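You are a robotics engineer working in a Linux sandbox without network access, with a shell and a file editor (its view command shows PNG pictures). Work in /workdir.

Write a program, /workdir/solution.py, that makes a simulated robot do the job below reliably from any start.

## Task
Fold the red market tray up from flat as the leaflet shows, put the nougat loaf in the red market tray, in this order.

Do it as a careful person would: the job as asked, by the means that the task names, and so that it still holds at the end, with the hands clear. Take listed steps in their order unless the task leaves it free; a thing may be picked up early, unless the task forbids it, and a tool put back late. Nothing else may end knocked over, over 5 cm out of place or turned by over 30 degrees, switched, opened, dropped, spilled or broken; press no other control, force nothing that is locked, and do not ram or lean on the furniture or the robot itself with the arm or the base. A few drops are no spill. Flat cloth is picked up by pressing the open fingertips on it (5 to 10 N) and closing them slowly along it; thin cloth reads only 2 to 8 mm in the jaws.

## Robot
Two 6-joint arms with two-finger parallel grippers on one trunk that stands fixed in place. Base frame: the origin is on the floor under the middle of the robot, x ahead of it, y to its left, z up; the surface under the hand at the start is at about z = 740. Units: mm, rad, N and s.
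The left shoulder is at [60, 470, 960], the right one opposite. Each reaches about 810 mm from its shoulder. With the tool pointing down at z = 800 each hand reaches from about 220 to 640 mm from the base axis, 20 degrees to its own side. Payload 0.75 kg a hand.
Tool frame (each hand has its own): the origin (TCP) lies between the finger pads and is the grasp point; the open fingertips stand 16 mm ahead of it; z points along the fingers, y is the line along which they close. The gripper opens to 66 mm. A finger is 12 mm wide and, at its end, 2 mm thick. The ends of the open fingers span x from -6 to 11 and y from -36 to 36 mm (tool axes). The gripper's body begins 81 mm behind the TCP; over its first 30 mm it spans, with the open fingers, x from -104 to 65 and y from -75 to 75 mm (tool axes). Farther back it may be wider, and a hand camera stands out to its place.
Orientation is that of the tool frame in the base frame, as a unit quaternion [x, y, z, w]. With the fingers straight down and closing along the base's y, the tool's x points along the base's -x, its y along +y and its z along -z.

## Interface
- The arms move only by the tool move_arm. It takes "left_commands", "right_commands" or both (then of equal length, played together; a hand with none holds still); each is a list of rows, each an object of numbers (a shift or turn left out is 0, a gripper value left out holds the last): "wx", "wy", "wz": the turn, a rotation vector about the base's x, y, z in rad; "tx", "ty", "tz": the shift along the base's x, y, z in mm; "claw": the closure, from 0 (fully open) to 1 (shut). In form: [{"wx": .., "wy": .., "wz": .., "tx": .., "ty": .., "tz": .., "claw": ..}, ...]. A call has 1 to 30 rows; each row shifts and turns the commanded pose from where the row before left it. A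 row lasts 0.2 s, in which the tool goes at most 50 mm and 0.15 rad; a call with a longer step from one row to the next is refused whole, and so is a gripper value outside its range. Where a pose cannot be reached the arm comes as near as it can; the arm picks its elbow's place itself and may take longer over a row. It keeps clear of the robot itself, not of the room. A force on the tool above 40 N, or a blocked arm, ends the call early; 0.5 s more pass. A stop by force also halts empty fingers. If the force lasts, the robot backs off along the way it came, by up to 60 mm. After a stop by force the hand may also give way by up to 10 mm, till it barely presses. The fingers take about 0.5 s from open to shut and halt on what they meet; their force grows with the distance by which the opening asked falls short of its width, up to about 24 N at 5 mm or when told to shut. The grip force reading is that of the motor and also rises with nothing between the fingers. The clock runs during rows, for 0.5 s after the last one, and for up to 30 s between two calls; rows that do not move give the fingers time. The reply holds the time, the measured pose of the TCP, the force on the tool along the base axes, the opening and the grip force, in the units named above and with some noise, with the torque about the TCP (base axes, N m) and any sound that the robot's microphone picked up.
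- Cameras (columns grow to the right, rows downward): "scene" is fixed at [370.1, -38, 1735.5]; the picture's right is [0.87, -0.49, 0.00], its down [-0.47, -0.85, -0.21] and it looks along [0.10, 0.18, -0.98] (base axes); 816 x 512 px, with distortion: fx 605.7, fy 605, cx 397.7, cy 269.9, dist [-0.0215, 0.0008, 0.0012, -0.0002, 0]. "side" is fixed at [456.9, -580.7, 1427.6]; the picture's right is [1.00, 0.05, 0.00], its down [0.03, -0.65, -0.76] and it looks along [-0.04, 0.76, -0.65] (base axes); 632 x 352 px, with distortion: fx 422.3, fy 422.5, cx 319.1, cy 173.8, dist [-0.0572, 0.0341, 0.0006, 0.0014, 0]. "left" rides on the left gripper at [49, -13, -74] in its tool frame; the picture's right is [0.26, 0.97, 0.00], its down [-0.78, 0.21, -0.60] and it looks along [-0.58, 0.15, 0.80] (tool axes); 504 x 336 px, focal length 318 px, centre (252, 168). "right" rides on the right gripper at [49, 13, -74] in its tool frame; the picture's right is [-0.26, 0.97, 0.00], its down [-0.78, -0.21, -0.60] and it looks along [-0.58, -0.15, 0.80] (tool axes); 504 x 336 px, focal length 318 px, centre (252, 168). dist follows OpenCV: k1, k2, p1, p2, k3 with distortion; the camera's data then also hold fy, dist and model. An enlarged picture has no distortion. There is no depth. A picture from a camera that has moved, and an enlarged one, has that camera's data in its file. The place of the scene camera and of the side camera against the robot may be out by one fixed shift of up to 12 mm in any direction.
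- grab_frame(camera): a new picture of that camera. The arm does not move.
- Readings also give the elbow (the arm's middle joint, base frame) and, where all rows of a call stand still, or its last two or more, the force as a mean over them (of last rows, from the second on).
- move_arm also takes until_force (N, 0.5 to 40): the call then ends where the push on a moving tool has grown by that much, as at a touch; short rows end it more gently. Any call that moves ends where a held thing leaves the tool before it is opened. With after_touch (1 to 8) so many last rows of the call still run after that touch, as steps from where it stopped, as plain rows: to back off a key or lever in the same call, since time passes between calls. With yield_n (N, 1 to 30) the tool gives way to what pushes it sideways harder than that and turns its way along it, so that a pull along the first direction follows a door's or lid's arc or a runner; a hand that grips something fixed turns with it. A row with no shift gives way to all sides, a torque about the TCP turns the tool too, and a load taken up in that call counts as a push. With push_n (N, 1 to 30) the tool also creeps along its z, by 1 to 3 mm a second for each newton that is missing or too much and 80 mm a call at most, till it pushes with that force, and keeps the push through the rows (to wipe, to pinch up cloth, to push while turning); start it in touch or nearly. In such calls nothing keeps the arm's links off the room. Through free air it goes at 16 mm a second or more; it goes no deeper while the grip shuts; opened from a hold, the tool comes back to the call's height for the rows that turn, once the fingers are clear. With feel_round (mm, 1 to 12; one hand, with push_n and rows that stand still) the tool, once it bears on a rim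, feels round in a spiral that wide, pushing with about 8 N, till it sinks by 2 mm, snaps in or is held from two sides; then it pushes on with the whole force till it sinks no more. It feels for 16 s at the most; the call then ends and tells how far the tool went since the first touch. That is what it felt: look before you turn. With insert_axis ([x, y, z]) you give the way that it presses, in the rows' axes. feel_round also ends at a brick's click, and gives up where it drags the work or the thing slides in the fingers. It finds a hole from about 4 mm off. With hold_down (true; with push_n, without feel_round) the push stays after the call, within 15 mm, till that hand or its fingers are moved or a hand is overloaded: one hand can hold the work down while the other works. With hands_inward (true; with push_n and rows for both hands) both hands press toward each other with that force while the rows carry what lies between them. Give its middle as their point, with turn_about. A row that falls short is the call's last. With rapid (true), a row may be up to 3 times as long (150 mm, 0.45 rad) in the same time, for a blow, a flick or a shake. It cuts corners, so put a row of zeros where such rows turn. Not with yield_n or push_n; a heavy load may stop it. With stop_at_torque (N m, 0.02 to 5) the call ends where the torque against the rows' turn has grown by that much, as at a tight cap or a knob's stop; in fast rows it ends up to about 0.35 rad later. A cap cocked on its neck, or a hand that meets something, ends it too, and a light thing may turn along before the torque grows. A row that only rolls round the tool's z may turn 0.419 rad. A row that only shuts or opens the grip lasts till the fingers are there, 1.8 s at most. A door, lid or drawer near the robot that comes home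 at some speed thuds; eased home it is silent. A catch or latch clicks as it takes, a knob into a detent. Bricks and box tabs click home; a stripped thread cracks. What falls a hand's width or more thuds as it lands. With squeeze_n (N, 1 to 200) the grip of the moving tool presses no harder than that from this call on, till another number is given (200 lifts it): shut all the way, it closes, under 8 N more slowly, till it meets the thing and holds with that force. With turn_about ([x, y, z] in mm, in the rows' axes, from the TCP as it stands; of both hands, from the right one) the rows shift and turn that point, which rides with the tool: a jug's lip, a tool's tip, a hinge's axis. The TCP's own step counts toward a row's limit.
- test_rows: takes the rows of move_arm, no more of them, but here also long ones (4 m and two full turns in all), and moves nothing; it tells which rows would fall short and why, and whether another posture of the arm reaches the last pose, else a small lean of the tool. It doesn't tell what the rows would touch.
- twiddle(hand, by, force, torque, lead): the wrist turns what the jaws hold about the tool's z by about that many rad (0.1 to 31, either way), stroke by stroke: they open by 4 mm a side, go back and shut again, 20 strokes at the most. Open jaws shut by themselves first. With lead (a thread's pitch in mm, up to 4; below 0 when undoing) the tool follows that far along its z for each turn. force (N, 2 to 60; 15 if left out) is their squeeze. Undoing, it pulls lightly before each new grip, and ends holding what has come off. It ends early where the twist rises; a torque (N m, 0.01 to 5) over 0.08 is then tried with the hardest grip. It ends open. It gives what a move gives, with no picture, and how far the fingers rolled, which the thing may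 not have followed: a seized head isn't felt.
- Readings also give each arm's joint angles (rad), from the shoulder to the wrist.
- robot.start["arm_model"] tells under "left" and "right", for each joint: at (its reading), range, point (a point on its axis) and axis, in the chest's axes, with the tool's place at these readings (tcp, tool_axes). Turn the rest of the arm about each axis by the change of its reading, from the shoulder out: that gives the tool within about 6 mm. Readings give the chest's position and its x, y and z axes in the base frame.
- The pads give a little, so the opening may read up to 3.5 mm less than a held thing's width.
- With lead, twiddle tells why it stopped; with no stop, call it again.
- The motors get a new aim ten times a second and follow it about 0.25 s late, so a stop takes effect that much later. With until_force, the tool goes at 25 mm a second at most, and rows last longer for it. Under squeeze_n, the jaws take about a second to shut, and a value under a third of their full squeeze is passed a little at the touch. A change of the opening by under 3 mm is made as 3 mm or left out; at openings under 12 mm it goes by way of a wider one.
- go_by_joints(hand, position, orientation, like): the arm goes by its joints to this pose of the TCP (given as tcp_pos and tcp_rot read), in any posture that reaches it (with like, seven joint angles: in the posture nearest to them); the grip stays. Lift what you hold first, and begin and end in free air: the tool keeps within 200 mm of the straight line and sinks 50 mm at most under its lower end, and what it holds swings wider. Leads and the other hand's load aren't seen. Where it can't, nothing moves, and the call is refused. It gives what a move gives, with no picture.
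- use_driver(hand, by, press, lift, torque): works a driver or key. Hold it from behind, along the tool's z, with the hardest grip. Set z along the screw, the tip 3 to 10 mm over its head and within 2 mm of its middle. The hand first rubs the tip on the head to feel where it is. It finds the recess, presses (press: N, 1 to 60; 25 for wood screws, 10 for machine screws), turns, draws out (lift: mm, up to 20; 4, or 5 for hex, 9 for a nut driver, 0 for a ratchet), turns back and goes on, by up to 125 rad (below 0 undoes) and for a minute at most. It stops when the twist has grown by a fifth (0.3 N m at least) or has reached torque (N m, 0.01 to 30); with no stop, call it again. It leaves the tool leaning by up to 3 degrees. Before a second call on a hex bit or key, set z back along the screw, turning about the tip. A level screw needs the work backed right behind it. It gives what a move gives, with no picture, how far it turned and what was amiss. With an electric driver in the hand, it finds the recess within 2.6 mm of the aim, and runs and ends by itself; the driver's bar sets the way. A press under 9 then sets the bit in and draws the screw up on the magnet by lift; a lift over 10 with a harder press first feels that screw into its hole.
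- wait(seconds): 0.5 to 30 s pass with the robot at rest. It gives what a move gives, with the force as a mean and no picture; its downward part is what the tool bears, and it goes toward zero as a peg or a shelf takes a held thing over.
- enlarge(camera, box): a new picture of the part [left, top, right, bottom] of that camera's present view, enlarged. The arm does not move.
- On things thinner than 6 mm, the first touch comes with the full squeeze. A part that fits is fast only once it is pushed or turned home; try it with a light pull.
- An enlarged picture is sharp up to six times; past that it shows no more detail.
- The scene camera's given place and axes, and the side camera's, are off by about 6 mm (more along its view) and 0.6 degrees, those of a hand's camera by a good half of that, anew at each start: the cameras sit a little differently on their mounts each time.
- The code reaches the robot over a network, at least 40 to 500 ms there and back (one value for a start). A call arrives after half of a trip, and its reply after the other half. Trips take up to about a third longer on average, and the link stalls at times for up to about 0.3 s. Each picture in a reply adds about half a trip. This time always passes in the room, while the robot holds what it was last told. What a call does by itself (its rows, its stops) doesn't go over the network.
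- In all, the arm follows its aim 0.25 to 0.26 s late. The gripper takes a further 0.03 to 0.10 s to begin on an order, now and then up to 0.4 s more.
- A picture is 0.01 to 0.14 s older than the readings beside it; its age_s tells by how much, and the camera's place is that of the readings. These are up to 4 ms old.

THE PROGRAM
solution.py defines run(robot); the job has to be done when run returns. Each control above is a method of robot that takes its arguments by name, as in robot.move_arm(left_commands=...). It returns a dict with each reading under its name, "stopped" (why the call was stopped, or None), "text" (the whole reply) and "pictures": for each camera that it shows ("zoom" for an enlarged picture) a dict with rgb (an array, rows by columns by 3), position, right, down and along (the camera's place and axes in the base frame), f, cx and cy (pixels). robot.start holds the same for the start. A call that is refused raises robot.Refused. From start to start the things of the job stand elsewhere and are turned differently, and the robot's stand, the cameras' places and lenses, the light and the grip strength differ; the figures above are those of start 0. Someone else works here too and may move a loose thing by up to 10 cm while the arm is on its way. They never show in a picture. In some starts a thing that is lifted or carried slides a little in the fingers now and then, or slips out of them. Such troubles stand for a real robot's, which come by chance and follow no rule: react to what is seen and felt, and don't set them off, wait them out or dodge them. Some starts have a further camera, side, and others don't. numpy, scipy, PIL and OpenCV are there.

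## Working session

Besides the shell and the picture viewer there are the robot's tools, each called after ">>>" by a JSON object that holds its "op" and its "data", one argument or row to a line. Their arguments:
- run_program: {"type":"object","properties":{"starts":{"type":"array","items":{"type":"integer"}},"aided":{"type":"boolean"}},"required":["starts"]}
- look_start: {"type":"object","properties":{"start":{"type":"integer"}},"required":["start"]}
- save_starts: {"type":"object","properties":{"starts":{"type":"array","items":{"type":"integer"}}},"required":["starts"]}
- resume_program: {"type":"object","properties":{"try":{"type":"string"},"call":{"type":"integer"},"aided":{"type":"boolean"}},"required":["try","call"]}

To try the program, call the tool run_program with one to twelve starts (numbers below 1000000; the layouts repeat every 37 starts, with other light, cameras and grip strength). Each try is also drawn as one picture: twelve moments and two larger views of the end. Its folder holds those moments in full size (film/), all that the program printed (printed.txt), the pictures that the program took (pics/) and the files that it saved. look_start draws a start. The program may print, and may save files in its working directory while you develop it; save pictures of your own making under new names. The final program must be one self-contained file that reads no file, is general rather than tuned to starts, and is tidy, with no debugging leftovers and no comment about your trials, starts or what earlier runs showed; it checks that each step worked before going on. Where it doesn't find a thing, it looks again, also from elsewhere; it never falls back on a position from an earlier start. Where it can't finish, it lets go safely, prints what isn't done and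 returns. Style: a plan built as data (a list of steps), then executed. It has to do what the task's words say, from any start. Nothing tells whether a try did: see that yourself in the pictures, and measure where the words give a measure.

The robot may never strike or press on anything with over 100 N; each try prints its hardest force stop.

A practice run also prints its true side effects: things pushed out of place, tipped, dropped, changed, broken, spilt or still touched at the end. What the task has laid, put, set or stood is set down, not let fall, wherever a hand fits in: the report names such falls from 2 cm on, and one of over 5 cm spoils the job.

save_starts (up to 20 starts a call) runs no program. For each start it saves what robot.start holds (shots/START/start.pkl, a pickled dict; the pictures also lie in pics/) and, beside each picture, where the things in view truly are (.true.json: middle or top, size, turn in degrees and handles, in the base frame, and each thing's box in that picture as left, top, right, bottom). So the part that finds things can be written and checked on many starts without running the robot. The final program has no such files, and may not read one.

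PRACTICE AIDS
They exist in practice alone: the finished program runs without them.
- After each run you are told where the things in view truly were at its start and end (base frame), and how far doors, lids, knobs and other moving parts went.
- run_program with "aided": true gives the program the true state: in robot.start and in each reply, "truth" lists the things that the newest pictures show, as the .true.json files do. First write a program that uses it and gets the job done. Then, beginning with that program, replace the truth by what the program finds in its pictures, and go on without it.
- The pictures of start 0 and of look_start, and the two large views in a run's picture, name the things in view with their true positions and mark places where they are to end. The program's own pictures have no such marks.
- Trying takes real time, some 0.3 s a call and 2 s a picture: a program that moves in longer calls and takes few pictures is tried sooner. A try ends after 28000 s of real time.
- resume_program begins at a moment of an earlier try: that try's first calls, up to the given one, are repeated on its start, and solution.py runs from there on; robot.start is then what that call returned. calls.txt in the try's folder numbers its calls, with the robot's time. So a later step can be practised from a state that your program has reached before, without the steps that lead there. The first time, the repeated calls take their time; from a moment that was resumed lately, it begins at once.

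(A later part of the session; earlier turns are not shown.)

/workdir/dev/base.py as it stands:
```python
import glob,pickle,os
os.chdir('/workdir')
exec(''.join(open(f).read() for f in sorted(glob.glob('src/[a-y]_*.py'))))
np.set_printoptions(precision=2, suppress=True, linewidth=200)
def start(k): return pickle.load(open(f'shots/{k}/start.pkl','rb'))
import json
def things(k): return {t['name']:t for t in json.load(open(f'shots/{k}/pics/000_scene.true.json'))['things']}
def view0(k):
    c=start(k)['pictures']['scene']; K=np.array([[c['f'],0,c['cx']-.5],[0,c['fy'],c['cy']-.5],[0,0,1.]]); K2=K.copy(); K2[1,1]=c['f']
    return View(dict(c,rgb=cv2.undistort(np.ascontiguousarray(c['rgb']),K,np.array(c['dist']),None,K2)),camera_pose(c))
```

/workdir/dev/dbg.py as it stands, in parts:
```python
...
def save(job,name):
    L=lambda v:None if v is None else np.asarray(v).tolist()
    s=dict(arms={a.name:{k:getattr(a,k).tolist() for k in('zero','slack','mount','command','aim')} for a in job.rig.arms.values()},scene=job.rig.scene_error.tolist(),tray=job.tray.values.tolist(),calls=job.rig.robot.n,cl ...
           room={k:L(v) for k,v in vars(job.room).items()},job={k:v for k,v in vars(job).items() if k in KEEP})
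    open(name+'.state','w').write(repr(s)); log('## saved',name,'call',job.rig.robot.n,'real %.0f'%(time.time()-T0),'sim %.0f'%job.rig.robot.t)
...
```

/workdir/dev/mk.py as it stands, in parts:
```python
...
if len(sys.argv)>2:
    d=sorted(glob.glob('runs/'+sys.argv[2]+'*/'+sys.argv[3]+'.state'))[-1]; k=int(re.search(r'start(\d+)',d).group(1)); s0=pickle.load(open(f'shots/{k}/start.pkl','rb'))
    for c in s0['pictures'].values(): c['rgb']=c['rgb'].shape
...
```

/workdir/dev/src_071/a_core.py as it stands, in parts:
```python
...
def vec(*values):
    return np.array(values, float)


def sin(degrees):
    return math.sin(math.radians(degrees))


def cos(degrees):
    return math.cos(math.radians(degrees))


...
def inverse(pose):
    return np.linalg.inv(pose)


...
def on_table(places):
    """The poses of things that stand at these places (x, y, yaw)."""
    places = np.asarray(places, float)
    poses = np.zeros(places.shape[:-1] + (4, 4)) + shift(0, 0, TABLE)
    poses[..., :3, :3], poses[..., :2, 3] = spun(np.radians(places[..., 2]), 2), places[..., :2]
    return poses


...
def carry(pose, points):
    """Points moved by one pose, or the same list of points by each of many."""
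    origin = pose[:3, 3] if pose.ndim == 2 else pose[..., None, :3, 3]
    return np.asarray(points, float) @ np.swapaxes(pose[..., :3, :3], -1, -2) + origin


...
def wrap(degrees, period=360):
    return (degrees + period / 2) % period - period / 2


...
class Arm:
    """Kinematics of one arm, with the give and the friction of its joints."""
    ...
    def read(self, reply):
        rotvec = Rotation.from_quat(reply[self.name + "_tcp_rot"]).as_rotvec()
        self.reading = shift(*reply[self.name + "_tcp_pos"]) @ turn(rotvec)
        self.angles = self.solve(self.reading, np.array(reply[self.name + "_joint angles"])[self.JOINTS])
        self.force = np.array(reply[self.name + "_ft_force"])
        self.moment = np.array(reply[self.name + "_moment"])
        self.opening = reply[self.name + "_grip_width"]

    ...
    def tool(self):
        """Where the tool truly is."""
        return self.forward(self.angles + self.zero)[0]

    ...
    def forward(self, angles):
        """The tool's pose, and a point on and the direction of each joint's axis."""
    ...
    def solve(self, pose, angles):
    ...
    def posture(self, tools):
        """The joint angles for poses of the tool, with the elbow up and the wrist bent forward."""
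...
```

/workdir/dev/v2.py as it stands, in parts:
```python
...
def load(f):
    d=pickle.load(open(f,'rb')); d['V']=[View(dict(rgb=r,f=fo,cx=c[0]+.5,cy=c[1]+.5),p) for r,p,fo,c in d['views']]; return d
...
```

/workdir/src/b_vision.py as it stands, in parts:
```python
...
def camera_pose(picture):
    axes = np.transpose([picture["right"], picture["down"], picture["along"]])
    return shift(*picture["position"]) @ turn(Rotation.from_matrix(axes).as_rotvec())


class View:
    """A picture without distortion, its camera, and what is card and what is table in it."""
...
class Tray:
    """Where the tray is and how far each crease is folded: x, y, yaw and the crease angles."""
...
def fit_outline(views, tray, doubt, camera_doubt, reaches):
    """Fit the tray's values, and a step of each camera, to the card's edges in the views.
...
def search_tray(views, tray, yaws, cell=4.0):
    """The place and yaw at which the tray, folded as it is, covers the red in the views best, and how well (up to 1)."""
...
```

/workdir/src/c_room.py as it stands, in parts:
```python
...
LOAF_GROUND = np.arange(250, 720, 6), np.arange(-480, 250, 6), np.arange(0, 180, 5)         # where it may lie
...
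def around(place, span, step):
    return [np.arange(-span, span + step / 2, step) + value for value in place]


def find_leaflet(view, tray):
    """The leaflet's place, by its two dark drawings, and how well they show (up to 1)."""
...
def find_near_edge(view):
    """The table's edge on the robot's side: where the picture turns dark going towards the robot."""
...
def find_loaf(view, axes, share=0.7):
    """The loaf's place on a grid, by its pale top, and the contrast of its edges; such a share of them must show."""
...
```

View /workdir/dev/a.png

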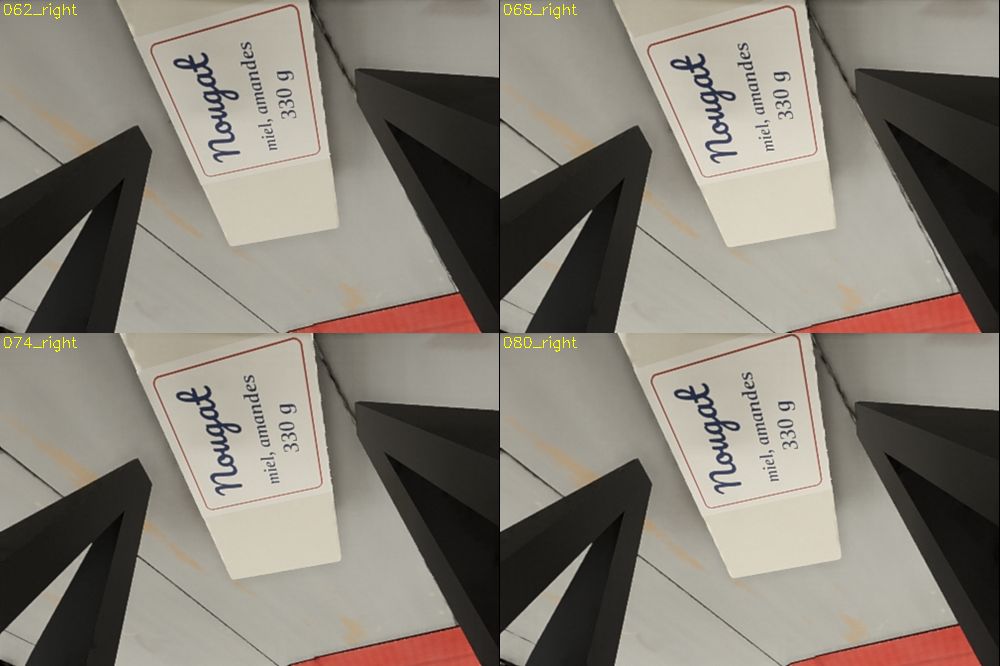

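```bash
cd /workdir && cat dev/v2.py | head -40; cat runs/072_start28/pics/062_right.json | head -c 600; echo; sed -n 44,52p runs/072_start28/calls.txt | cut -c1-200; ls runs/072_start28
```

```text
exec(open('/workdir/dev/base.py').read())
import sys,time
def nm(k): return k[0][0]+''.join('+-'[i<0] for i in k[1:])
def load(f):
    d=pickle.load(open(f,'rb')); d['V']=[View(dict(rgb=r,f=fo,cx=c[0]+.5,cy=c[1]+.5),p) for r,p,fo,c in d['views']]; return d
if __name__=='__main__':
  for run in sys.argv[1:]:
    prev=None
    for f in sorted(glob.glob(f'runs/{run}*/look*.pkl')):
        d=load(f); E=Tray(d['expected']); T=Tray(d['truth']); B=Tray(d['before']) if 'before' in d else prev or E
        t0=time.time(); R=read_tray(d['V'],E,B,d['creases']); D=Tray(np.nan_to_num(R.values-T.values)); prev=Tray(np.where(np.isnan(T.values),R.values,T.values))
        print(f[5:].replace('/look',' ')[:-4],D.place.round(1),' '.join('%s%+.0f(%.0f)'%(nm(k),D[k],T[k]) for k in CREASES if abs(D[k])>4),'| exp',' '.join('%s%.0f/%.0f'%(nm(k),E[k],T[k]) for k in d['creases'] if abs(E[k]-T[k])>10),'%.1fs'%(time.time()-t0))
{"position": [412.5, -260.5, 878.6], "right": [-0.8467, 0.5321, 0.0025], "down": [0.4336, 0.6873, 0.5828], "along": [0.3083, 0.4945, -0.8126], "f": 318.5, "cx": 252.0, "cy": 168.0, "age_s": 0.103}
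44 134.9 s move_arm
45 135.9 s move_arm
46 136.0 s grab_frame
47 141.6 s move_arm
48 141.7 s enlarge
49 149.9 s move_arm
50 151.0 s move_arm
51 151.1 s grab_frame
52 156.6 s move_arm
calls.txt
fail.state
film
film.png
log.txt
pics
printed.txt
s0.state
solution.py
```

```bash
cd /workdir && cat dev/base.py; cat > dev/v3.py <<'EOF'
exec(open('/workdir/dev/base.py').read())
import re,json
from PIL import Image
def hovers(runs):
  for d in sorted(x for r in runs for x in glob.glob(f'runs/{r}*/')):
    k=int(re.search(r'start(\d+)',d).group(1))
    if not os.path.exists(d+'s0.state'): continue
    s0=pickle.load(open(f'shots/{k%37 if k>36 else k}/start.pkl','rb')); S=eval(open(d+'s0.state').read(),dict(inf=0,np=np))
    arm=Arm('right',s0); nom=arm.mount; arm.zero=np.array(S['arms']['right']['zero']); mount=np.array(S['arms']['right']['mount'])
    exp=[]; last=None
    for l in open(d+'log.txt'):
        if l.startswith('LOAF'): last=np.array([float(x) for x in re.search(r'\[(.*?)\]',l).group(1).split()])
        if 'reach_for_loaf<reach_for_loaf' in l or 'reach_for_loaf<slide' in l and 0: exp.append(last)
    fs=[f for f in sorted(glob.glob(d+'pics/*_right.json')) if json.load(open(f))['position'][2]<890 and json.load(open(f))['position'][1]<-40]
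    for f in fs:
        p=json.load(open(f)); p['rgb']=np.array(Image.open(f[:-4]+'png').convert('RGB'))
        reading=camera_pose(p)@inverse(nom); a=arm.solve(reading,arm.posture(reading)); tool=arm.forward(a+arm.zero)[0]
        if not exp: continue
        e=min(exp,key=lambda e:np.linalg.norm(e[:2]-tool[:2,3]))
        if np.linalg.norm(e[:2]-tool[:2,3])<75 and tool[2,3]<830: yield f[5:-11].replace('/pics',''),View(p,tool@mount),e
if __name__=='__main__':
    import sys
    for n,v,e in hovers(sys.argv[1:]):
        seen,c=find_loaf(v,around(e,12,3),0.45)
        rng=np.random.default_rng(0); fake=[]
        for _ in range(10):
            a=rng.uniform(0,7); r=rng.uniform(30,100); e2=e+[r*np.cos(a),r*np.sin(a),0]; s2,c2=find_loaf(v,around(e2,12,3),0.45); fake.append(c2 if np.abs(s2-e2).max()<=10 else 0)
        print(n,(seen-e).round(1),'%.2f'%c,'fake %.2f'%max(fake))
EOF
python3 dev/v3.py 071 072
```

```text
import glob,pickle,os
os.chdir('/workdir')
exec(''.join(open(f).read() for f in sorted(glob.glob('src/[a-y]_*.py'))))
np.set_printoptions(precision=2, suppress=True, linewidth=200)
def start(k): return pickle.load(open(f'shots/{k}/start.pkl','rb'))
import json
def things(k): return {t['name']:t for t in json.load(open(f'shots/{k}/pics/000_scene.true.json'))['things']}
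def view0(k):
    c=start(k)['pictures']['scene']; K=np.array([[c['f'],0,c['cx']-.5],[0,c['fy'],c['cy']-.5],[0,0,1.]]); K2=K.copy(); K2[1,1]=c['f']
    return View(dict(c,rgb=cv2.undistort(np.ascontiguousarray(c['rgb']),K,np.array(c['dist']),None,K2)),camera_pose(c))
071_start1/450 [-1.  -1.5  0. ] 0.25 fake 0.05
071_start1/470 [1.  1.5 0. ] 0.25 fake 0.00
071_start11/061 [ 1.  -1.  -0.5] 0.23 fake 0.00
071_start11/437 [4. 0. 0.] 0.21 fake 0.13
071_start11/457 [ 3.  -1.5  0. ] 0.21 fake 0.00
071_start14/064 [ 1.5  0.  -3. ] 0.25 fake 0.00
071_start14/486 [  3.5 -12.   -2. ] 0.08 fake 0.16
071_start14/492 [2.5 1.  0.5] 0.25 fake 0.07
071_start14/512 [ 1.  -6.5 -1. ] -0.11 fake 0.00
071_start17/057 [0.  0.  0.5] 0.24 fake 0.03
071_start17/451 [-1.  -0.5  0.5] 0.25 fake 0.10
071_start17/471 [12.  2. -8.] -0.00 fake 0.00
071_start2/062 [3.5 1.5 0.5] 0.20 fake 0.03
071_start2/439 [ 2.  12.5  5. ] 0.02 fake 0.00
071_start2/444 [4.  2.5 1. ] 0.18 fake 0.13
071_start2/464 [-1.  10.   6.5] -0.33 fake 0.00
071_start9/058 [ 0.   0.  -0.5] 0.25 fake 0.00
071_start9/428 [1.  1.  0.5] 0.25 fake 0.06
071_start9/448 [2.  1.  0.5] 0.25 fake 0.00
072_start10/068 [-2.5  0.   1. ] 0.24 fake 0.05
072_start10/478 [-4.5 -1.   0. ] 0.25 fake 0.02
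072_start10/498 [-4. -9.  1.] -0.00 fake 0.00
072_start16/061 [ 1.5 -0.5  1. ] 0.22 fake 0.08
072_start16/465 [ 2. -1.  1.] 0.22 fake 0.05
072_start16/485 [1.  0.5 0. ] 0.25 fake 0.00
072_start20/065 [-4.   2.  -0.5] 0.23 fake 0.04
072_start20/457 [-6.5  1.   0. ] 0.25 fake 0.04
072_start20/477 [-1.   4.   0.5] 0.25 fake 0.00
072_start24/063 [1.  0.  0.5] 0.25 fake 0.03
072_start24/474 [0.5 0.  0. ] 0.25 fake 0.09
072_start24/494 [0.5 0.5 0. ] 0.25 fake 0.00
072_start25/064 [-8.  -1.5 -0.5] 0.25 fake 0.00
072_start28/062 [ 0.5 -2.  -0.5] 0.14 fake 0.02
072_start28/068 [ 0.5 -1.5  0. ] 0.12 fake 0.00
072_start28/074 [ 0.5 -2.   0. ] 0.12 fake 0.05
072_start28/080 [ 0.  -1.5 -1. ] 0.11 fake 0.00
072_start3/063 [ 0.   0.  -0.5] 0.22 fake 0.10
072_start31/064 [-0.5  4.5  0.5] 0.25 fake 0.02
072_start31/472 [-6.5 -0.5  1.5] 0.25 fake 0.02
072_start31/492 [2. 3. 0.] 0.25 fake 0.00
072_start35/445 [-1.5  0.   0. ] 0.25 fake 0.17
072_start35/465 [ 1.   1.  -0.5] 0.25 fake 0.00
072_start4/063 [4.  1.5 0. ] 0.23 fake 0.00
072_start6/065 [-0.5  1.5  0.5] 0.25 fake 0.05
072_start6/453 [-4.5 -3.   1. ] 0.23 fake 0.07
072_start6/473 [ 1.5  4.5 -0.5] 0.24 fake 0.00
072_start7/069 [-3.5  1.5  1. ] 0.24 fake 0.01
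072_start7/579 [-4.  -0.5  0.5] 0.25 fake 0.03
072_start7/599 [0.5 3.  0. ] 0.24 fake 0.00
```

>>> {"op": "save_starts", "data": {
  "starts": [1000,1001,1002,1003,1004,1005,1006,1007,1008,1009,1010,1011,1012,1013,1014,1015,1016,1017,1018,1019]
}}

```text
shots/1000: start.pkl, pics/000_scene.true.json, pics/000_right.true.json, pics/000_left.true.json, pics/000_side.true.json
shots/1001: start.pkl, pics/000_scene.true.json, pics/000_right.true.json, pics/000_left.true.json, pics/000_side.true.json
shots/1002: start.pkl, pics/000_scene.true.json, pics/000_right.true.json, pics/000_left.true.json, pics/000_side.true.json
shots/1003: start.pkl, pics/000_scene.true.json, pics/000_right.true.json, pics/000_left.true.json, pics/000_side.true.json
shots/1004: start.pkl, pics/000_scene.true.json, pics/000_right.true.json, pics/000_left.true.json, pics/000_side.true.json
shots/1005: start.pkl, pics/000_scene.true.json, pics/000_right.true.json, pics/000_left.true.json, pics/000_side.true.json
shots/1006: start.pkl, pics/000_scene.true.json, pics/000_right.true.json, pics/000_left.true.json, pics/000_side.true.json
shots/1007: start.pkl, pics/000_scene.true.json, pics/000_right.true.json, pics/000_left.true.json, pics/000_side.true.json
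shots/1008: start.pkl, pics/000_scene.true.json, pics/000_right.true.json, pics/000_left.true.json, pics/000_side.true.json
shots/1009: start.pkl, pics/000_scene.true.json, pics/000_right.true.json, pics/000_left.true.json, pics/000_side.true.json
shots/1010: start.pkl, pics/000_scene.true.json, pics/000_right.true.json, pics/000_left.true.json, pics/000_side.true.json
shots/1011: start.pkl, pics/000_scene.true.json, pics/000_right.true.json, pics/000_left.true.json, pics/000_side.true.json
shots/1012: start.pkl, pics/000_scene.true.json, pics/000_right.true.json, pics/000_left.true.json, pics/000_side.true.json
shots/1013: start.pkl, pics/000_scene.true.json, pics/000_right.true.json, pics/000_left.true.json, pics/000_side.true.json
shots/1014: start.pkl, pics/000_scene.true.json, pics/000_right.true.json, pics/000_left.true.json, pics/000_side.true.json
shots/1015: start.pkl, pics/000_scene.true.json, pics/000_right.true.json, pics/000_left.true.json, pics/000_side.true.json
shots/1016: start.pkl, pics/000_scene.true.json, pics/000_right.true.json, pics/000_left.true.json, pics/000_side.true.json
shots/1017: start.pkl, pics/000_scene.true.json, pics/000_right.true.json, pics/000_left.true.json, pics/000_side.true.json
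shots/1018: start.pkl, pics/000_scene.true.json, pics/000_right.true.json, pics/000_left.true.json, pics/000_side.true.json
shots/1019: start.pkl, pics/000_scene.true.json, pics/000_right.true.json, pics/000_left.true.json, pics/000_side.true.json
```

>>> {"op": "save_starts", "data": {
  "starts": [1020,1021,1022,1023,1024,1025,1026,1027,1028,1029,1030,1031,1032,1033,1034,1035,1036,1064,1101,1138]
}}

```text
shots/1020: start.pkl, pics/000_scene.true.json, pics/000_right.true.json, pics/000_left.true.json, pics/000_side.true.json
shots/1021: start.pkl, pics/000_scene.true.json, pics/000_right.true.json, pics/000_left.true.json, pics/000_side.true.json
shots/1022: start.pkl, pics/000_scene.true.json, pics/000_right.true.json, pics/000_left.true.json, pics/000_side.true.json
shots/1023: start.pkl, pics/000_scene.true.json, pics/000_right.true.json, pics/000_left.true.json, pics/000_side.true.json
shots/1024: start.pkl, pics/000_scene.true.json, pics/000_right.true.json, pics/000_left.true.json, pics/000_side.true.json
shots/1025: start.pkl, pics/000_scene.true.json, pics/000_right.true.json, pics/000_left.true.json, pics/000_side.true.json
shots/1026: start.pkl, pics/000_scene.true.json, pics/000_right.true.json, pics/000_left.true.json, pics/000_side.true.json
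shots/1027: start.pkl, pics/000_scene.true.json, pics/000_right.true.json, pics/000_left.true.json, pics/000_side.true.json
shots/1028: start.pkl, pics/000_scene.true.json, pics/000_right.true.json, pics/000_left.true.json, pics/000_side.true.json
shots/1029: start.pkl, pics/000_scene.true.json, pics/000_right.true.json, pics/000_left.true.json, pics/000_side.true.json
shots/1030: start.pkl, pics/000_scene.true.json, pics/000_right.true.json, pics/000_left.true.json, pics/000_side.true.json
shots/1031: start.pkl, pics/000_scene.true.json, pics/000_right.true.json, pics/000_left.true.json, pics/000_side.true.json
shots/1032: start.pkl, pics/000_scene.true.json, pics/000_right.true.json, pics/000_left.true.json, pics/000_side.true.json
shots/1033: start.pkl, pics/000_scene.true.json, pics/000_right.true.json, pics/000_left.true.json, pics/000_side.true.json
shots/1034: start.pkl, pics/000_scene.true.json, pics/000_right.true.json, pics/000_left.true.json, pics/000_side.true.json
shots/1035: start.pkl, pics/000_scene.true.json, pics/000_right.true.json, pics/000_left.true.json, pics/000_side.true.json
shots/1036: start.pkl, pics/000_scene.true.json, pics/000_right.true.json, pics/000_left.true.json, pics/000_side.true.json
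shots/1064: start.pkl, pics/000_scene.true.json, pics/000_right.true.json, pics/000_left.true.json, pics/000_side.true.json
shots/1101: start.pkl, pics/000_scene.true.json, pics/000_right.true.json, pics/000_left.true.json, pics/000_side.true.json
shots/1138: start.pkl, pics/000_scene.true.json, pics/000_right.true.json, pics/000_left.true.json, pics/000_side.true.json
```

```bash
cd /workdir && nproc && cat > dev/v4.py <<'EOF'
exec(open('/workdir/dev/base.py').read())
from multiprocessing import Pool
def one(k):
    v=view0(k); T=things(k); lo=T.get('nougat loaf'); tr=T['red market tray']
    p,c=find_loaf(v,LOAF_GROUND); t0=Tray([400,100,90]+[0]*12); b,cov=search_tray([v],t0,np.arange(0,180,4))
    b=fit_outline([v],b,np.r_[10,10,4,np.zeros(12)],(0,0),(8,5,3,3)).tray; lf,q=find_leaflet(v,b); L=T.get('leaflet')
    d=p-[*lo['centre'][:2],lo['yaw']] if lo else p*np.nan; d[2]=wrap(d[2],180); e=b.place-[*tr['centre'][:2],tr['yaw']]; e[2]=wrap(e[2],180)
    return '%4d L%2d tray %4.0f,%4.0f/%3.0f err %2.0f %.1f cov %.2f | loaf err %3.0f %2.0f c %.2f | leaflet %s q %.2f | edge %d'%(k,k%37,*b.place,np.linalg.norm(e[:2]),e[2],cov,np.linalg.norm(d[:2]),d[2],c,lf.round().astype(int),q,find_near_edge(v))
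if __name__=='__main__':
    ks=sorted([int(x.split('/')[1]) for x in glob.glob('shots/*')],key=lambda k:(k%37,k))
    with Pool(4) as P: R=P.map(one,ks)
    open('dev/v4.txt','w').write('\n'.join(R))
EOF
OMP_NUM_THREADS=1 python3 dev/v4.py; awk '{print}' dev/v4.txt | cut -c1-125
```

```text
2
   0 L 0 tray  441, 223/ 83 err 14 -0.3 cov 0.86 | loaf err  14 -1 c 0.06 | leaflet [714 198  20] q 0.85 | edge 272
1036 L 0 tray  427, 224/ 83 err  5 0.1 cov 0.89 | loaf err   3 -0 c 0.22 | leaflet [700 200  19] q 0.95 | edge 256
   1 L 1 tray  422,  22/100 err 14 0.2 cov 0.84 | loaf err 573 -82 c 0.06 | leaflet [619 -11  16] q 0.91 | edge 256
1000 L 1 tray  438,  19/101 err 19 0.6 cov 0.90 | loaf err  19  0 c 0.25 | leaflet [633  -9  17] q 0.76 | edge 276
   2 L 2 tray  458, 197/ 83 err 21 0.7 cov 0.78 | loaf err  17  0 c 0.25 | leaflet [695 271  15] q 0.80 | edge 300
1001 L 2 tray  478, 172/ 82 err 13 -0.4 cov 0.83 | loaf err 454 -66 c 0.06 | leaflet [717 244  14] q 0.93 | edge 316
   3 L 3 tray  466,  32/129 err  5 0.1 cov 0.89 | loaf err 449 -54 c 0.04 | leaflet [684 146  -5] q 0.85 | edge 308
1002 L 3 tray  464,  36/130 err  2 1.0 cov 0.87 | loaf err 451 84 c 0.05 | leaflet [679 153  -4] q 0.84 | edge 304
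   4 L 4 tray  515, 213/ 13 err  8 0.2 cov 0.80 | loaf err   7  0 c 0.25 | leaflet [729  78  -2] q 0.92 | edge 248
1003 L 4 tray  527, 221/ 13 err  7 -0.0 cov 0.88 | loaf err 282 -2 c 0.06 | leaflet [740  86  -2] q 0.83 | edge 264
   5 L 5 tray  329,  34/ 57 err 17 -0.2 cov 0.89 | loaf err 450 -38 c 0.05 | leaflet [603  53  -8] q 0.91 | edge 190
1004 L 5 tray  339,  21/ 57 err 18 0.1 cov 0.88 | loaf err 238 -68 c 0.04 | leaflet [621  39  -9] q 0.94 | edge 204
   6 L 6 tray  331,  21/127 err  3 -0.1 cov 0.82 | loaf err 314 -82 c 0.06 | leaflet [573  46  16] q 0.68 | edge 190
1005 L 6 tray  309,  11/127 err 21 0.2 cov 0.93 | loaf err 239 22 c 0.04 | leaflet [566  33  18] q 0.82 | edge 190
   7 L 7 tray  369, 113/ 84 err 23 -0.1 cov 0.83 | loaf err 149 -64 c 0.07 | leaflet [539  58   1] q 0.96 | edge 190
1006 L 7 tray  393, 116/ 84 err  4 0.0 cov 0.92 | loaf err 511  8 c 0.06 | leaflet [567  57   6] q 0.75 | edge 208
   8 L 8 tray  537, 222/ 57 err  8 0.9 cov 0.87 | loaf err   8  0 c 0.25 | leaflet [773 149  -8] q 0.79 | edge 312
1007 L 8 tray  536, 246/ 57 err 16 0.6 cov 0.89 | loaf err 208 24 c 0.03 | leaflet [771 171  -9] q 0.87 | edge 312
   9 L 9 tray  437,  92/ 65 err 12 -0.1 cov 0.89 | loaf err 228 14 c 0.05 | leaflet [684  -5   1] q 0.91 | edge 264
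1008 L 9 tray  425, 102/ 65 err  5 -0.4 cov 0.78 | loaf err   7 -0 c 0.25 | leaflet [673   3   1] q 0.83 | edge 376
  10 L10 tray  284, 139/ 98 err 11 0.3 cov 0.87 | loaf err 249 -84 c 0.04 | leaflet [526 130   9] q 0.94 | edge 190
1009 L10 tray  275, 122/ 99 err  9 0.6 cov 0.89 | loaf err 229 72 c 0.04 | leaflet [520 119   2] q 0.55 | edge 190
  11 L11 tray  507, 220/103 err  2 -0.1 cov 0.93 | loaf err 106  8 c 0.04 | leaflet [664 129  -7] q 0.92 | edge 256
1010 L11 tray  498, 223/103 err  9 0.0 cov 0.86 | loaf err 181 -14 c 0.04 | leaflet [652 136  -7] q 0.89 | edge 252
  12 L12 tray  379, 141/ 66 err  3 0.1 cov 0.79 | loaf err   7  0 c 0.25 | leaflet [624 211  14] q 0.85 | edge 260
1011 L12 tray  387, 140/ 65 err 11 -0.8 cov 0.90 | loaf err   8  0 c 0.25 | leaflet [636 205  13] q 0.81 | edge 268
  13 L13 tray  458, 224/ 95 err  6 0.6 cov 0.89 | loaf err 349 26 c 0.07 | leaflet [619 205  -6] q 0.93 | edge 212
1012 L13 tray  453, 238/ 95 err 12 1.0 cov 0.91 | loaf err  10  0 c 0.25 | leaflet [615 220  -5] q 0.80 | edge 208
  14 L14 tray  397,  48/ 89 err 14 -0.2 cov 0.83 | loaf err 261 -28 c 0.04 | leaflet [602  -9   2] q 0.83 | edge 220
1013 L14 tray  389,  25/ 88 err 20 -0.9 cov 0.83 | loaf err 158 -63 c 0.04 | leaflet [591 -32  -4] q 0.89 | edge 212
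  15 L15 tray  363, 128/ 90 err  9 -0.4 cov 0.83 | loaf err 198 80 c 0.04 | leaflet [674   6   6] q 0.91 | edge 212
1014 L15 tray  361, 118/ 90 err  5 -0.4 cov 0.83 | loaf err 385 -8 c 0.04 | leaflet [670  -8   7] q 0.91 | edge 212
  16 L16 tray  384, 249/ 87 err  5 -0.1 cov 0.81 | loaf err 296 79 c 0.04 | leaflet [555 188  14] q 0.89 | edge 190
1015 L16 tray  382, 242/ 87 err  2 -0.3 cov 0.81 | loaf err 197 -84 c 0.04 | leaflet [554 180  14] q 0.82 | edge 190
  17 L17 tray  473, 139/106 err  6 -0.3 cov 0.80 | loaf err 257 -53 c 0.04 | leaflet [698 164  -3] q 0.86 | edge 256
1016 L17 tray  480, 144/105 err  6 -1.1 cov 0.85 | loaf err   0 -1 c 0.24 | leaflet [704 165  -4] q 0.82 | edge 268
  18 L18 tray  468,  61/118 err  7 0.5 cov 0.77 | loaf err 268 12 c 0.04 | leaflet [643  45  11] q 0.80 | edge 204
1017 L18 tray  476,  62/118 err  6 0.4 cov 0.88 | loaf err 161 -51 c 0.05 | leaflet [657  44   9] q 0.90 | edge 212
  19 L19 tray  462,  52/ 88 err 21 0.6 cov 0.88 | loaf err  22  0 c 0.25 | leaflet [591 165   7] q 0.74 | edge 212
1018 L19 tray  456,  65/ 87 err  8 0.1 cov 0.75 | loaf err  13  0 c 0.25 | leaflet [585 173   7] q 0.91 | edge 204
  20 L20 tray  279, 172/ 76 err 16 -0.2 cov 0.85 | loaf err 312 85 c 0.06 | leaflet [484 268  -4] q 0.68 | edge 190
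1019 L20 tray  293, 192/ 76 err 17 -0.4 cov 0.89 | loaf err 349 -89 c 0.04 | leaflet [505 284  -6] q 0.73 | edge 190
  21 L21 tray  453,  43/ 98 err 11 -0.3 cov 0.94 | loaf err   8  0 c 0.25 | leaflet [750  82  10] q 0.94 | edge 296
1020 L21 tray  466,  35/ 97 err  5 -1.0 cov 0.88 | loaf err 263 51 c 0.04 | leaflet [757  71  11] q 0.88 | edge 312
  22 L22 tray  482, 172/ 99 err 17 0.6 cov 0.79 | loaf err 218 20 c 0.05 | leaflet [702  83  15] q 0.87 | edge 272
1021 L22 tray  465, 164/ 98 err  9 0.5 cov 0.87 | loaf err  11  0 c 0.25 | leaflet [686  73  15] q 0.82 | edge 256
  23 L23 tray  425, 101/ 60 err 14 -0.7 cov 0.90 | loaf err 150 59 c 0.06 | leaflet [615 149  -3] q 0.94 | edge 220
1022 L23 tray  419, 123/ 60 err 20 -0.6 cov 0.88 | loaf err 179 53 c 0.05 | leaflet [609 171  -3] q 0.86 | edge 212
  24 L24 tray  454,   4/ 66 err 15 -0.0 cov 0.92 | loaf err  18  0 c 0.25 | leaflet [663 105  -8] q 0.84 | edge 240
1023 L24 tray  460,  25/ 66 err 18 0.0 cov 0.48 | loaf err  22  1 c 0.25 | leaflet [666 129  -7] q 0.78 | edge 344
  25 L25 tray  455, 298/132 err 17 0.2 cov 0.93 | loaf err  11  0 c 0.25 | leaflet [686  16   3] q 0.84 | edge 216
1024 L25 tray  449, 278/132 err  9 0.5 cov 0.87 | loaf err 308 -83 c 0.04 | leaflet [675   6   4] q 0.84 | edge 216
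  26 L26 tray  446, 218/ 83 err 16 -0.2 cov 0.82 | loaf err  15  1 c 0.25 | leaflet [729 -12  11] q 0.86 | edge 276
1025 L26 tray  437, 207/ 82 err 19 -0.6 cov 0.86 | loaf err  20  0 c 0.25 | leaflet [721 -23   7] q 0.91 | edge 264
  27 L27 tray  410, 105/ 75 err  1 -0.2 cov 0.84 | loaf err 192 26 c 0.03 | leaflet [581 232   1] q 0.58 | edge 190
1026 L27 tray  406, 103/ 75 err  5 0.4 cov 0.83 | loaf err 227 35 c 0.04 | leaflet [581 233  -1] q 0.67 | edge 190
  28 L28 tray  445, 107/171 err  4 0.7 cov 0.91 | loaf err 469 -60 c 0.05 | leaflet [734 -14  -1] q 0.96 | edge 252
1027 L28 tray  442, 121/170 err 18 -0.0 cov 0.87 | loaf err 451 -81 c 0.05 | leaflet [727  -2   0] q 0.86 | edge 256
1064 L28 tray  433, 101/170 err 12 -0.3 cov 0.86 | loaf err 488 18 c 0.06 | leaflet [715 -20  -1] q 0.91 | edge 248
1101 L28 tray  460, 105/170 err 15 0.1 cov 0.85 | loaf err  13 -0 c 0.25 | leaflet [743 -17   0] q 0.90 | edge 272
1138 L28 tray  444, 113/170 err 10 0.5 cov 0.92 | loaf err 183 22 c 0.05 | leaflet [731 -10   0] q 0.95 | edge 252
  29 L29 tray  367,  33/ 42 err  7 -0.2 cov 0.77 | loaf err   7  0 c 0.25 | leaflet [637 145 -12] q 0.89 | edge 212
1028 L29 tray  368,  45/ 42 err 10 0.4 cov 0.71 | loaf err 401 -65 c 0.05 | leaflet [638 161 -11] q 0.96 | edge 212
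  30 L30 tray  479, 216/108 err  3 -0.1 cov 0.78 | loaf err 282 73 c 0.04 | leaflet [616 230  12] q 0.94 | edge 260
1029 L30 tray  479, 211/108 err  4 -0.5 cov 0.70 | loaf err 158 72 c 0.04 | leaflet [615 221  12] q 0.69 | edge 264
  31 L31 tray  308, 169/ 91 err 11 -0.8 cov 0.90 | loaf err 229 -15 c 0.06 | leaflet [500 116  13] q 0.90 | edge 190
1030 L31 tray  305, 163/ 91 err  4 -0.6 cov 0.92 | loaf err 115 42 c 0.03 | leaflet [496 111  11] q 0.47 | edge 190
  32 L32 tray  498, 113/ 91 err  9 0.1 cov 0.91 | loaf err   9 -0 c 0.25 | leaflet [689 -89   9] q 0.87 | edge 364
1031 L32 tray  495, 103/ 92 err  8 1.1 cov 0.89 | loaf err  12  1 c 0.25 | leaflet [685 -88  11] q 0.86 | edge 260
  33 L33 tray  394,  68/ 48 err  7 -0.3 cov 0.79 | loaf err   9 -0 c 0.25 | leaflet [615  60   9] q 0.85 | edge 376
1032 L33 tray  394,  69/ 48 err  7 -0.4 cov 0.82 | loaf err  11 -1 c 0.25 | leaflet [615  60   9] q 0.83 | edge 396
  34 L34 tray  427,  45/ 73 err  8 0.3 cov 0.84 | loaf err   8  0 c 0.25 | leaflet [612 156 -13] q 0.80 | edge 248
1033 L34 tray  431,  32/ 74 err 11 0.6 cov 0.91 | loaf err  17  0 c 0.25 | leaflet [615 143 -12] q 0.63 | edge 252
  35 L35 tray  524, 218/ 93 err  7 0.6 cov 0.91 | loaf err 180 -74 c 0.06 | leaflet [657 295  -5] q 0.92 | edge 264
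1034 L35 tray  529, 203/ 93 err 12 0.7 cov 0.74 | loaf err 329 15 c 0.06 | leaflet [661 281  -5] q 0.82 | edge 264
  36 L36 tray  431, 134/107 err  7 -0.7 cov 0.84 | loaf err 334 18 c 0.07 | leaflet [743  93  -1] q 0.88 | edge 264
1035 L36 tray  416, 121/108 err 17 -0.4 cov 0.86 | loaf err 249 -51 c 0.03 | leaflet [726  83  -1] q 0.84 | edge 248
```

```bash
cd /workdir && python3 -c "
import numpy as np,cv2
from PIL import Image
ks=list(range(1000,1037))+[1064,1101,1138]
ims=[]
for k in ks:
    a=np.array(Image.open(f'shots/{k}/pics/000_scene.png').convert('RGB').resize((238,149),Image.LANCZOS)); cv2.putText(a,str(k),(2,14),0,.5,(255,255,0),1); ims.append(a)
Image.fromarray(np.vstack([np.hstack(ims[k:k+5]) for k in range(0,40,5)])).save('dev/a.png')"
```

```text
(no output)
```

View /workdir/dev/a.png

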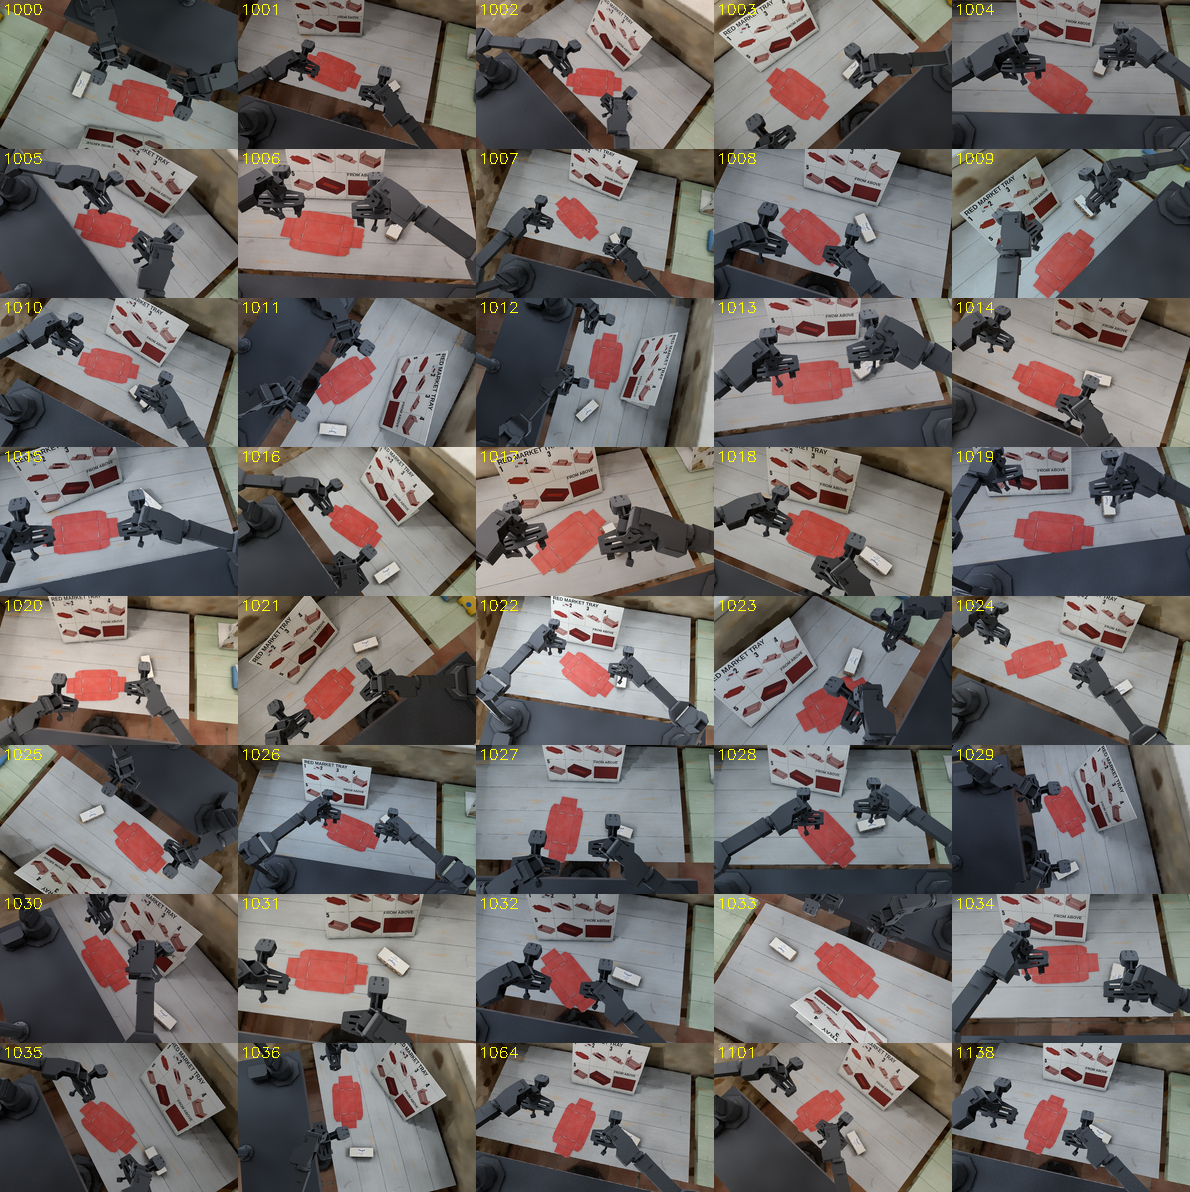

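```bash
cd /workdir && cat > /tmp/t.py <<'EOF'
__name__='x'; exec(open('/workdir/dev/v3.py').read())
W=[];A=[]
for n,v,e in hovers(['071','072']):
    seen,c=find_loaf(v,around(e,12,3),0.45)
    if c<.1: continue
    rng=np.random.default_rng(0)
    for _ in range(12):
        al=rng.uniform(-90,90); ac=rng.choice([-1,1])*rng.uniform(12,90); e2=np.r_[carry(on_table(seen),vec(al,ac,0))[:2],seen[2]+rng.uniform(-20,20)*(_%2)]
        s2,c2=find_loaf(v,around(e2,12,3),0.45); bad=abs(carry(inverse(on_table(seen)),on_table(s2)[:3,3])[1])>4
        W.append(c2 if np.abs(s2-e2).max()<=10 and bad else 0)
print(np.sort(W)[-10:],len(W))
EOF
python3 /tmp/t.py; awk '/STEP 6/,0' runs/072_start4/log.txt | grep -v "travel\|approach" | cut -c1-170 | head -90
```

```text
[0. 0. 0. 0. 0. 0. 0. 0. 0. 0.] 516
#### STEP 6 close the left end
 * hold right option 0 strain 0.67
   254 shut<hold  r e[1,-1,0] r[0,0,0] F[-5,3,3] w1.1 | w+=84
   255 hold<close_end  r e[1,-1,0] r[0,0,0] F[2,-1,7] w1.1 | 
LOOK 258 @401,95/91 w+=85 e++=78 e-+=85 w-=77 e+-=89 e--=87
   off [ 0.  -0.1 -0.1] e++-6 e+-+4
 * crease_end left option 1 strain 0.61
   259 reach_under<crease_end  r e[-1,1,-5] r[0,1,0] F[1,1,-4] w1.1 | @398,92/91 w+=71 tilt13
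   263 reach_under<crease_end  r e[-1,0,0] r[0,0,0] F[-2,1,10] w1.1 | @400,93/91 w+=84 o+=4 t+=2 i+=2
   264 follow<crease_end  l e[1,0,0] r[0,0,0] F[1,0,-4] w32.1 | o+=39 t+=8 i+=7 tilt1
   265 follow<crease_end  l e[0,-1,1] r[0,0,0] F[2,3,3] w16.2 | o+=43 t+=6 i+=5
   266 follow<crease_end  l e[1,0,0] r[0,0,0] F[3,3,2] w16.2 | t+=3 i+=2
   267 shut<crease_end  l e[-2,0,1] r[0,0,0] F[0,-2,0] w1.6 | o+=47 t+=0 i+=-0 tilt1
   268 crease_end<close_end  l e[-1,1,3] r[0,0,0] F[-4,-6,0] w1.4 | o+=8 t+=62 i+=2
   269 crease_end<close_end  l e[0,1,2] r[0,0,0] F[-3,-5,-3] w22.4 | o+=15 t+=38
   270 crease_end<close_end  l e[0,0,2] r[0,0,0] F[-2,-4,-3] w22.4 | 
   271 crease_end<close_end  l e[0,2,1] r[0,0,0] F[3,4,1] w22.4 | o+=25 t+=43
   272 crease_end<close_end  l e[3,1,2] r[0,0,0] F[4,5,0] w22.4 | o+=33 t+=53
   273 crease_end<close_end  l e[9,-4,3] r[0,-1,0] F[9,6,4] w21.3 | e+-=87 o+=30 t+=73
   274 crease_end<close_end  l e[13,-5,4] r[0,0,1] F[11,6,7] w21.6 | e+-=101 o+=23 t+=86
   275 crease_end<close_end  l e[13,-8,8] r[0,-1,1] F[14,8,15] w21.6 | @401,91/90 t+=90
   277 crease_end<close_end  l e[1,-1,0] r[0,0,0] F[-1,0,-3] w20.2 | e++=80 e+-=85 t+=52
LOOK 280 @402,91/90 w+=85 e++=78 e-+=85 w-=77 e+-=89 e--=86 o+=22 t+=31 i+=25
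   off [ 0.5 -0.1  0.1] e+-+4 t+-21 i++24
## saved roll280 call 280 real 873 sim 879
 * roll_end left option 1 strain 0.41
   284 follow<roll_end  l e[2,0,0] r[0,0,0] F[0,1,-4] w65.9 | o+=39
   285 follow<roll_end  l e[4,-1,-1] r[0,0,0] F[2,0,-4] w65.9 | e++=83 o+=56
   286 follow<roll_end  l e[5,-1,-1] r[0,0,1] F[1,0,-1] w65.9 | o+=58
   287 roll_end<roll_end  r e[-2,-1,0] r[0,0,0] F[-4,2,9] w1.1 | w+=90 e++=88
   288 follow<roll_end  l e[4,-1,-2] r[0,0,0] F[1,1,-5] w65.9 | o+=64
   289 follow<roll_end  l e[4,-2,-1] r[0,0,0] F[1,0,-4] w65.9 | o+=68
   290 follow<roll_end  l e[4,-2,-1] r[0,0,1] F[1,0,-1] w65.9 | o+=79
   291 follow<roll_end  l e[4,-3,-1] r[0,0,1] F[3,4,1] w65.9 | e++=90 e+-=94 o+=90
   292 follow<roll_end  l e[2,-3,0] r[-1,0,0] F[0,0,2] w42.1 | @404,89/89 e+-=97 t+=67 i+=4
   293 follow<roll_end  l e[2,-3,2] r[0,0,0] F[1,1,1] w39.4 | e+-=100 t+=64 i+=29
   294 follow<roll_end  l e[1,-1,1] r[0,0,0] F[2,4,3] w34.3 | e+-=90 o+=88 t+=56 i+=65
   295 follow<roll_end  l e[1,0,0] r[0,0,0] F[3,5,2] w31.1 | t+=51 i+=88
   296 follow<roll_end  l e[1,-1,1] r[0,0,-1] F[3,4,4] w26.5 | i+=100
   297 follow<roll_end  l e[-1,-2,2] r[-1,0,0] F[-2,-1,3] w26.2 | w-=78 t+=48 i+=104
   298 till_home<pump  l e[-1,2,-3] r[0,0,0] F[-4,-5,0] w5.4 | @403,91/90 w-=80 o+=90 t+=54 i+=126
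   299 till_home<pump  l e[0,2,-2] r[0,-1,-1] F[-4,-3,-4] w14.6 | t+=59 i+=117
   300 till_home<pump  l e[0,2,-2] r[0,0,-1] F[-5,-3,0] w5.4 | w-=82 t+=64
   301 till_home<pump  l e[1,1,-2] r[0,0,-1] F[-4,-4,-2] w14.6 | i+=111
   302 till_home<pump  l e[0,1,-1] r[0,0,-1] F[-4,-4,-1] w5.9 | t+=69
   303 till_home<pump  l e[2,1,-1] r[0,0,-1] F[-2,-2,-2] w14.0 | i+=107
   304 till_home<pump  l e[0,1,-1] r[0,0,0] F[-3,-4,1] w5.9 | t+=71 i+=109
   305 till_home<pump  l e[1,1,0] r[0,0,-1] F[-1,-1,-2] w14.0 | i+=106
   306 till_home<pump  l e[1,0,0] r[-1,0,0] F[-4,-4,0] w6.2 | i+=108
   307 till_home<pump  l e[2,1,0] r[0,0,-1] F[-1,-1,-1] w14.3 | i+=105
   308 till_home<pump  l e[1,0,0] r[0,0,0] F[-1,0,-1] w5.9 | i+=108
   309 till_home<pump  l e[1,1,1] r[0,0,-1] F[0,1,-1] w14.0 | i+=104
   310 till_home<pump  l e[1,0,1] r[-1,0,0] F[-4,-3,0] w5.4 | t+=73 i+=108
   311 till_home<pump  l e[1,0,1] r[-1,0,-1] F[-3,-1,-2] w14.6 | i+=104
   312 till_home<pump  l e[1,0,1] r[0,0,0] F[-2,-2,-1] w5.9 | i+=108
   313 till_home<pump  l e[2,-1,2] r[-1,0,-1] F[0,1,-2] w14.0 | i+=104
   314 release<pump  l e[2,-1,0] r[0,0,-1] F[0,0,-3] w20.0 | @403,93/90 e++=87 w-=78 e+-=85 o+=54 t+=47 i+=65
LOOK 317 @404,93/90 w+=91 e++=90 e-+=85 w-=78 e+-=90 e--=86 o+=51 t+=49 i+=64
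   off [0.4 0.2 0.5] e+-+5
   318 release<let_go  r e[1,1,-3] r[0,0,0] F[7,-5,-3] w25.9 | @401,93/91 w+=76 e++=84
LOOK 322 @402,93/91 w+=77 e++=90 e-+=85 w-=78 e+-=90 e--=86 o+=51 t+=48 i+=64
   off [ 0.6 -0.2  0.2] e+++6 e+-+6
 * hold right option 0 strain 0.67
   327 shut<hold  r e[1,-1,1] r[0,0,0] F[-3,2,3] w1.1 | @401,95/91 w+=83
   328 hold<close_end  r e[1,-1,1] r[0,0,0] F[-3,2,6] w1.1 | 
LOOK 331 @402,94/91 w+=84 e++=90 e-+=85 w-=77 e+-=90 e--=86 o+=50 t+=48 i+=64
   off [ 0.5 -0.6  0.6] e+++6 e+-+6
## saved roll331 call 331 real 993 sim 1005
 * roll_end left option 1 strain 0.44
   335 follow<roll_end  l e[1,0,-1] r[0,0,0] F[0,1,-4] w65.9 | 
   336 follow<roll_end  l e[1,-1,-1] r[0,0,0] F[0,1,-4] w65.9 | o+=60 i+=63
   337 roll_end<roll_end  r e[0,0,2] r[0,0,1] F[-2,3,6] w1.1 | w+=90 e++=88
   338 follow<roll_end  l e[2,-1,-1] r[0,0,0] F[1,1,-5] w65.9 | o+=66
   339 follow<roll_end  l e[2,-1,-2] r[0,0,0] F[1,0,-4] w65.9 | o+=77 t+=45
   340 follow<roll_end  l e[2,-2,-1] r[0,0,1] F[2,4,2] w65.9 | e++=89 e+-=90 o+=89
   341 follow<roll_end  l e[1,-1,-1] r[0,0,0] F[0,-1,2] w42.1 | @403,91/90 e+-=88 o+=84
   342 follow<roll_end  l e[1,0,-1] r[0,0,0] F[1,1,0] w39.4 | o+=82
   343 follow<roll_end  l e[-2,-2,2] r[0,0,0] F[2,4,4] w34.3 | e+-=97 o+=89 t+=29 i+=87
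   344 follow<roll_end  l e[-3,-2,3] r[0,0,0] F[-1,-3,5] w34.3 | e+-=94 i+=91
   345 follow<roll_end  l e[-1,-1,0] r[0,0,0] F[3,4,0] w30.5 | w-=78 e+-=89 t+=52 i+=93
   346 follow<roll_end  l e[-1,0,1] r[0,0,-1] F[3,5,2] w27.5 | i+=102
   347 follow<roll_end  l e[-1,0,1] r[0,0,0] F[2,4,3] w27.5 | t+=50 i+=106
   348 till_home<pump  l e[-3,0,0] r[0,0,0] F[-7,-4,0] w5.4 | w+=92 w-=80 o+=90 t+=54 i+=126 tilt1
   349 till_home<pump  l e[-2,0,1] r[0,0,0] F[-4,-3,-3] w14.3 | t+=60 i+=116
   350 till_home<pump  l e[-3,0,1] r[0,0,0] F[-3,-4,0] w5.4 | t+=64
   351 till_home<pump  l e[-2,0,1] r[0,0,0] F[-4,-3,-3] w14.3 | i+=111
   352 till_home<pump  l e[-2,1,1] r[0,0,0] F[-2,-2,0] w5.9 | @402,93/91 w-=82 t+=68
   353 till_home<pump  l e[-1,1,1] r[0,0,-1] F[-2,-1,-2] w14.0 | w+=90 i+=108
   354 till_home<pump  l e[-2,0,2] r[0,0,0] F[-4,-3,1] w5.9 | t+=70 i+=110
   355 till_home<pump  l e[-2,0,2] r[0,1,0] F[-3,-3,-3] w14.0 | i+=106
```

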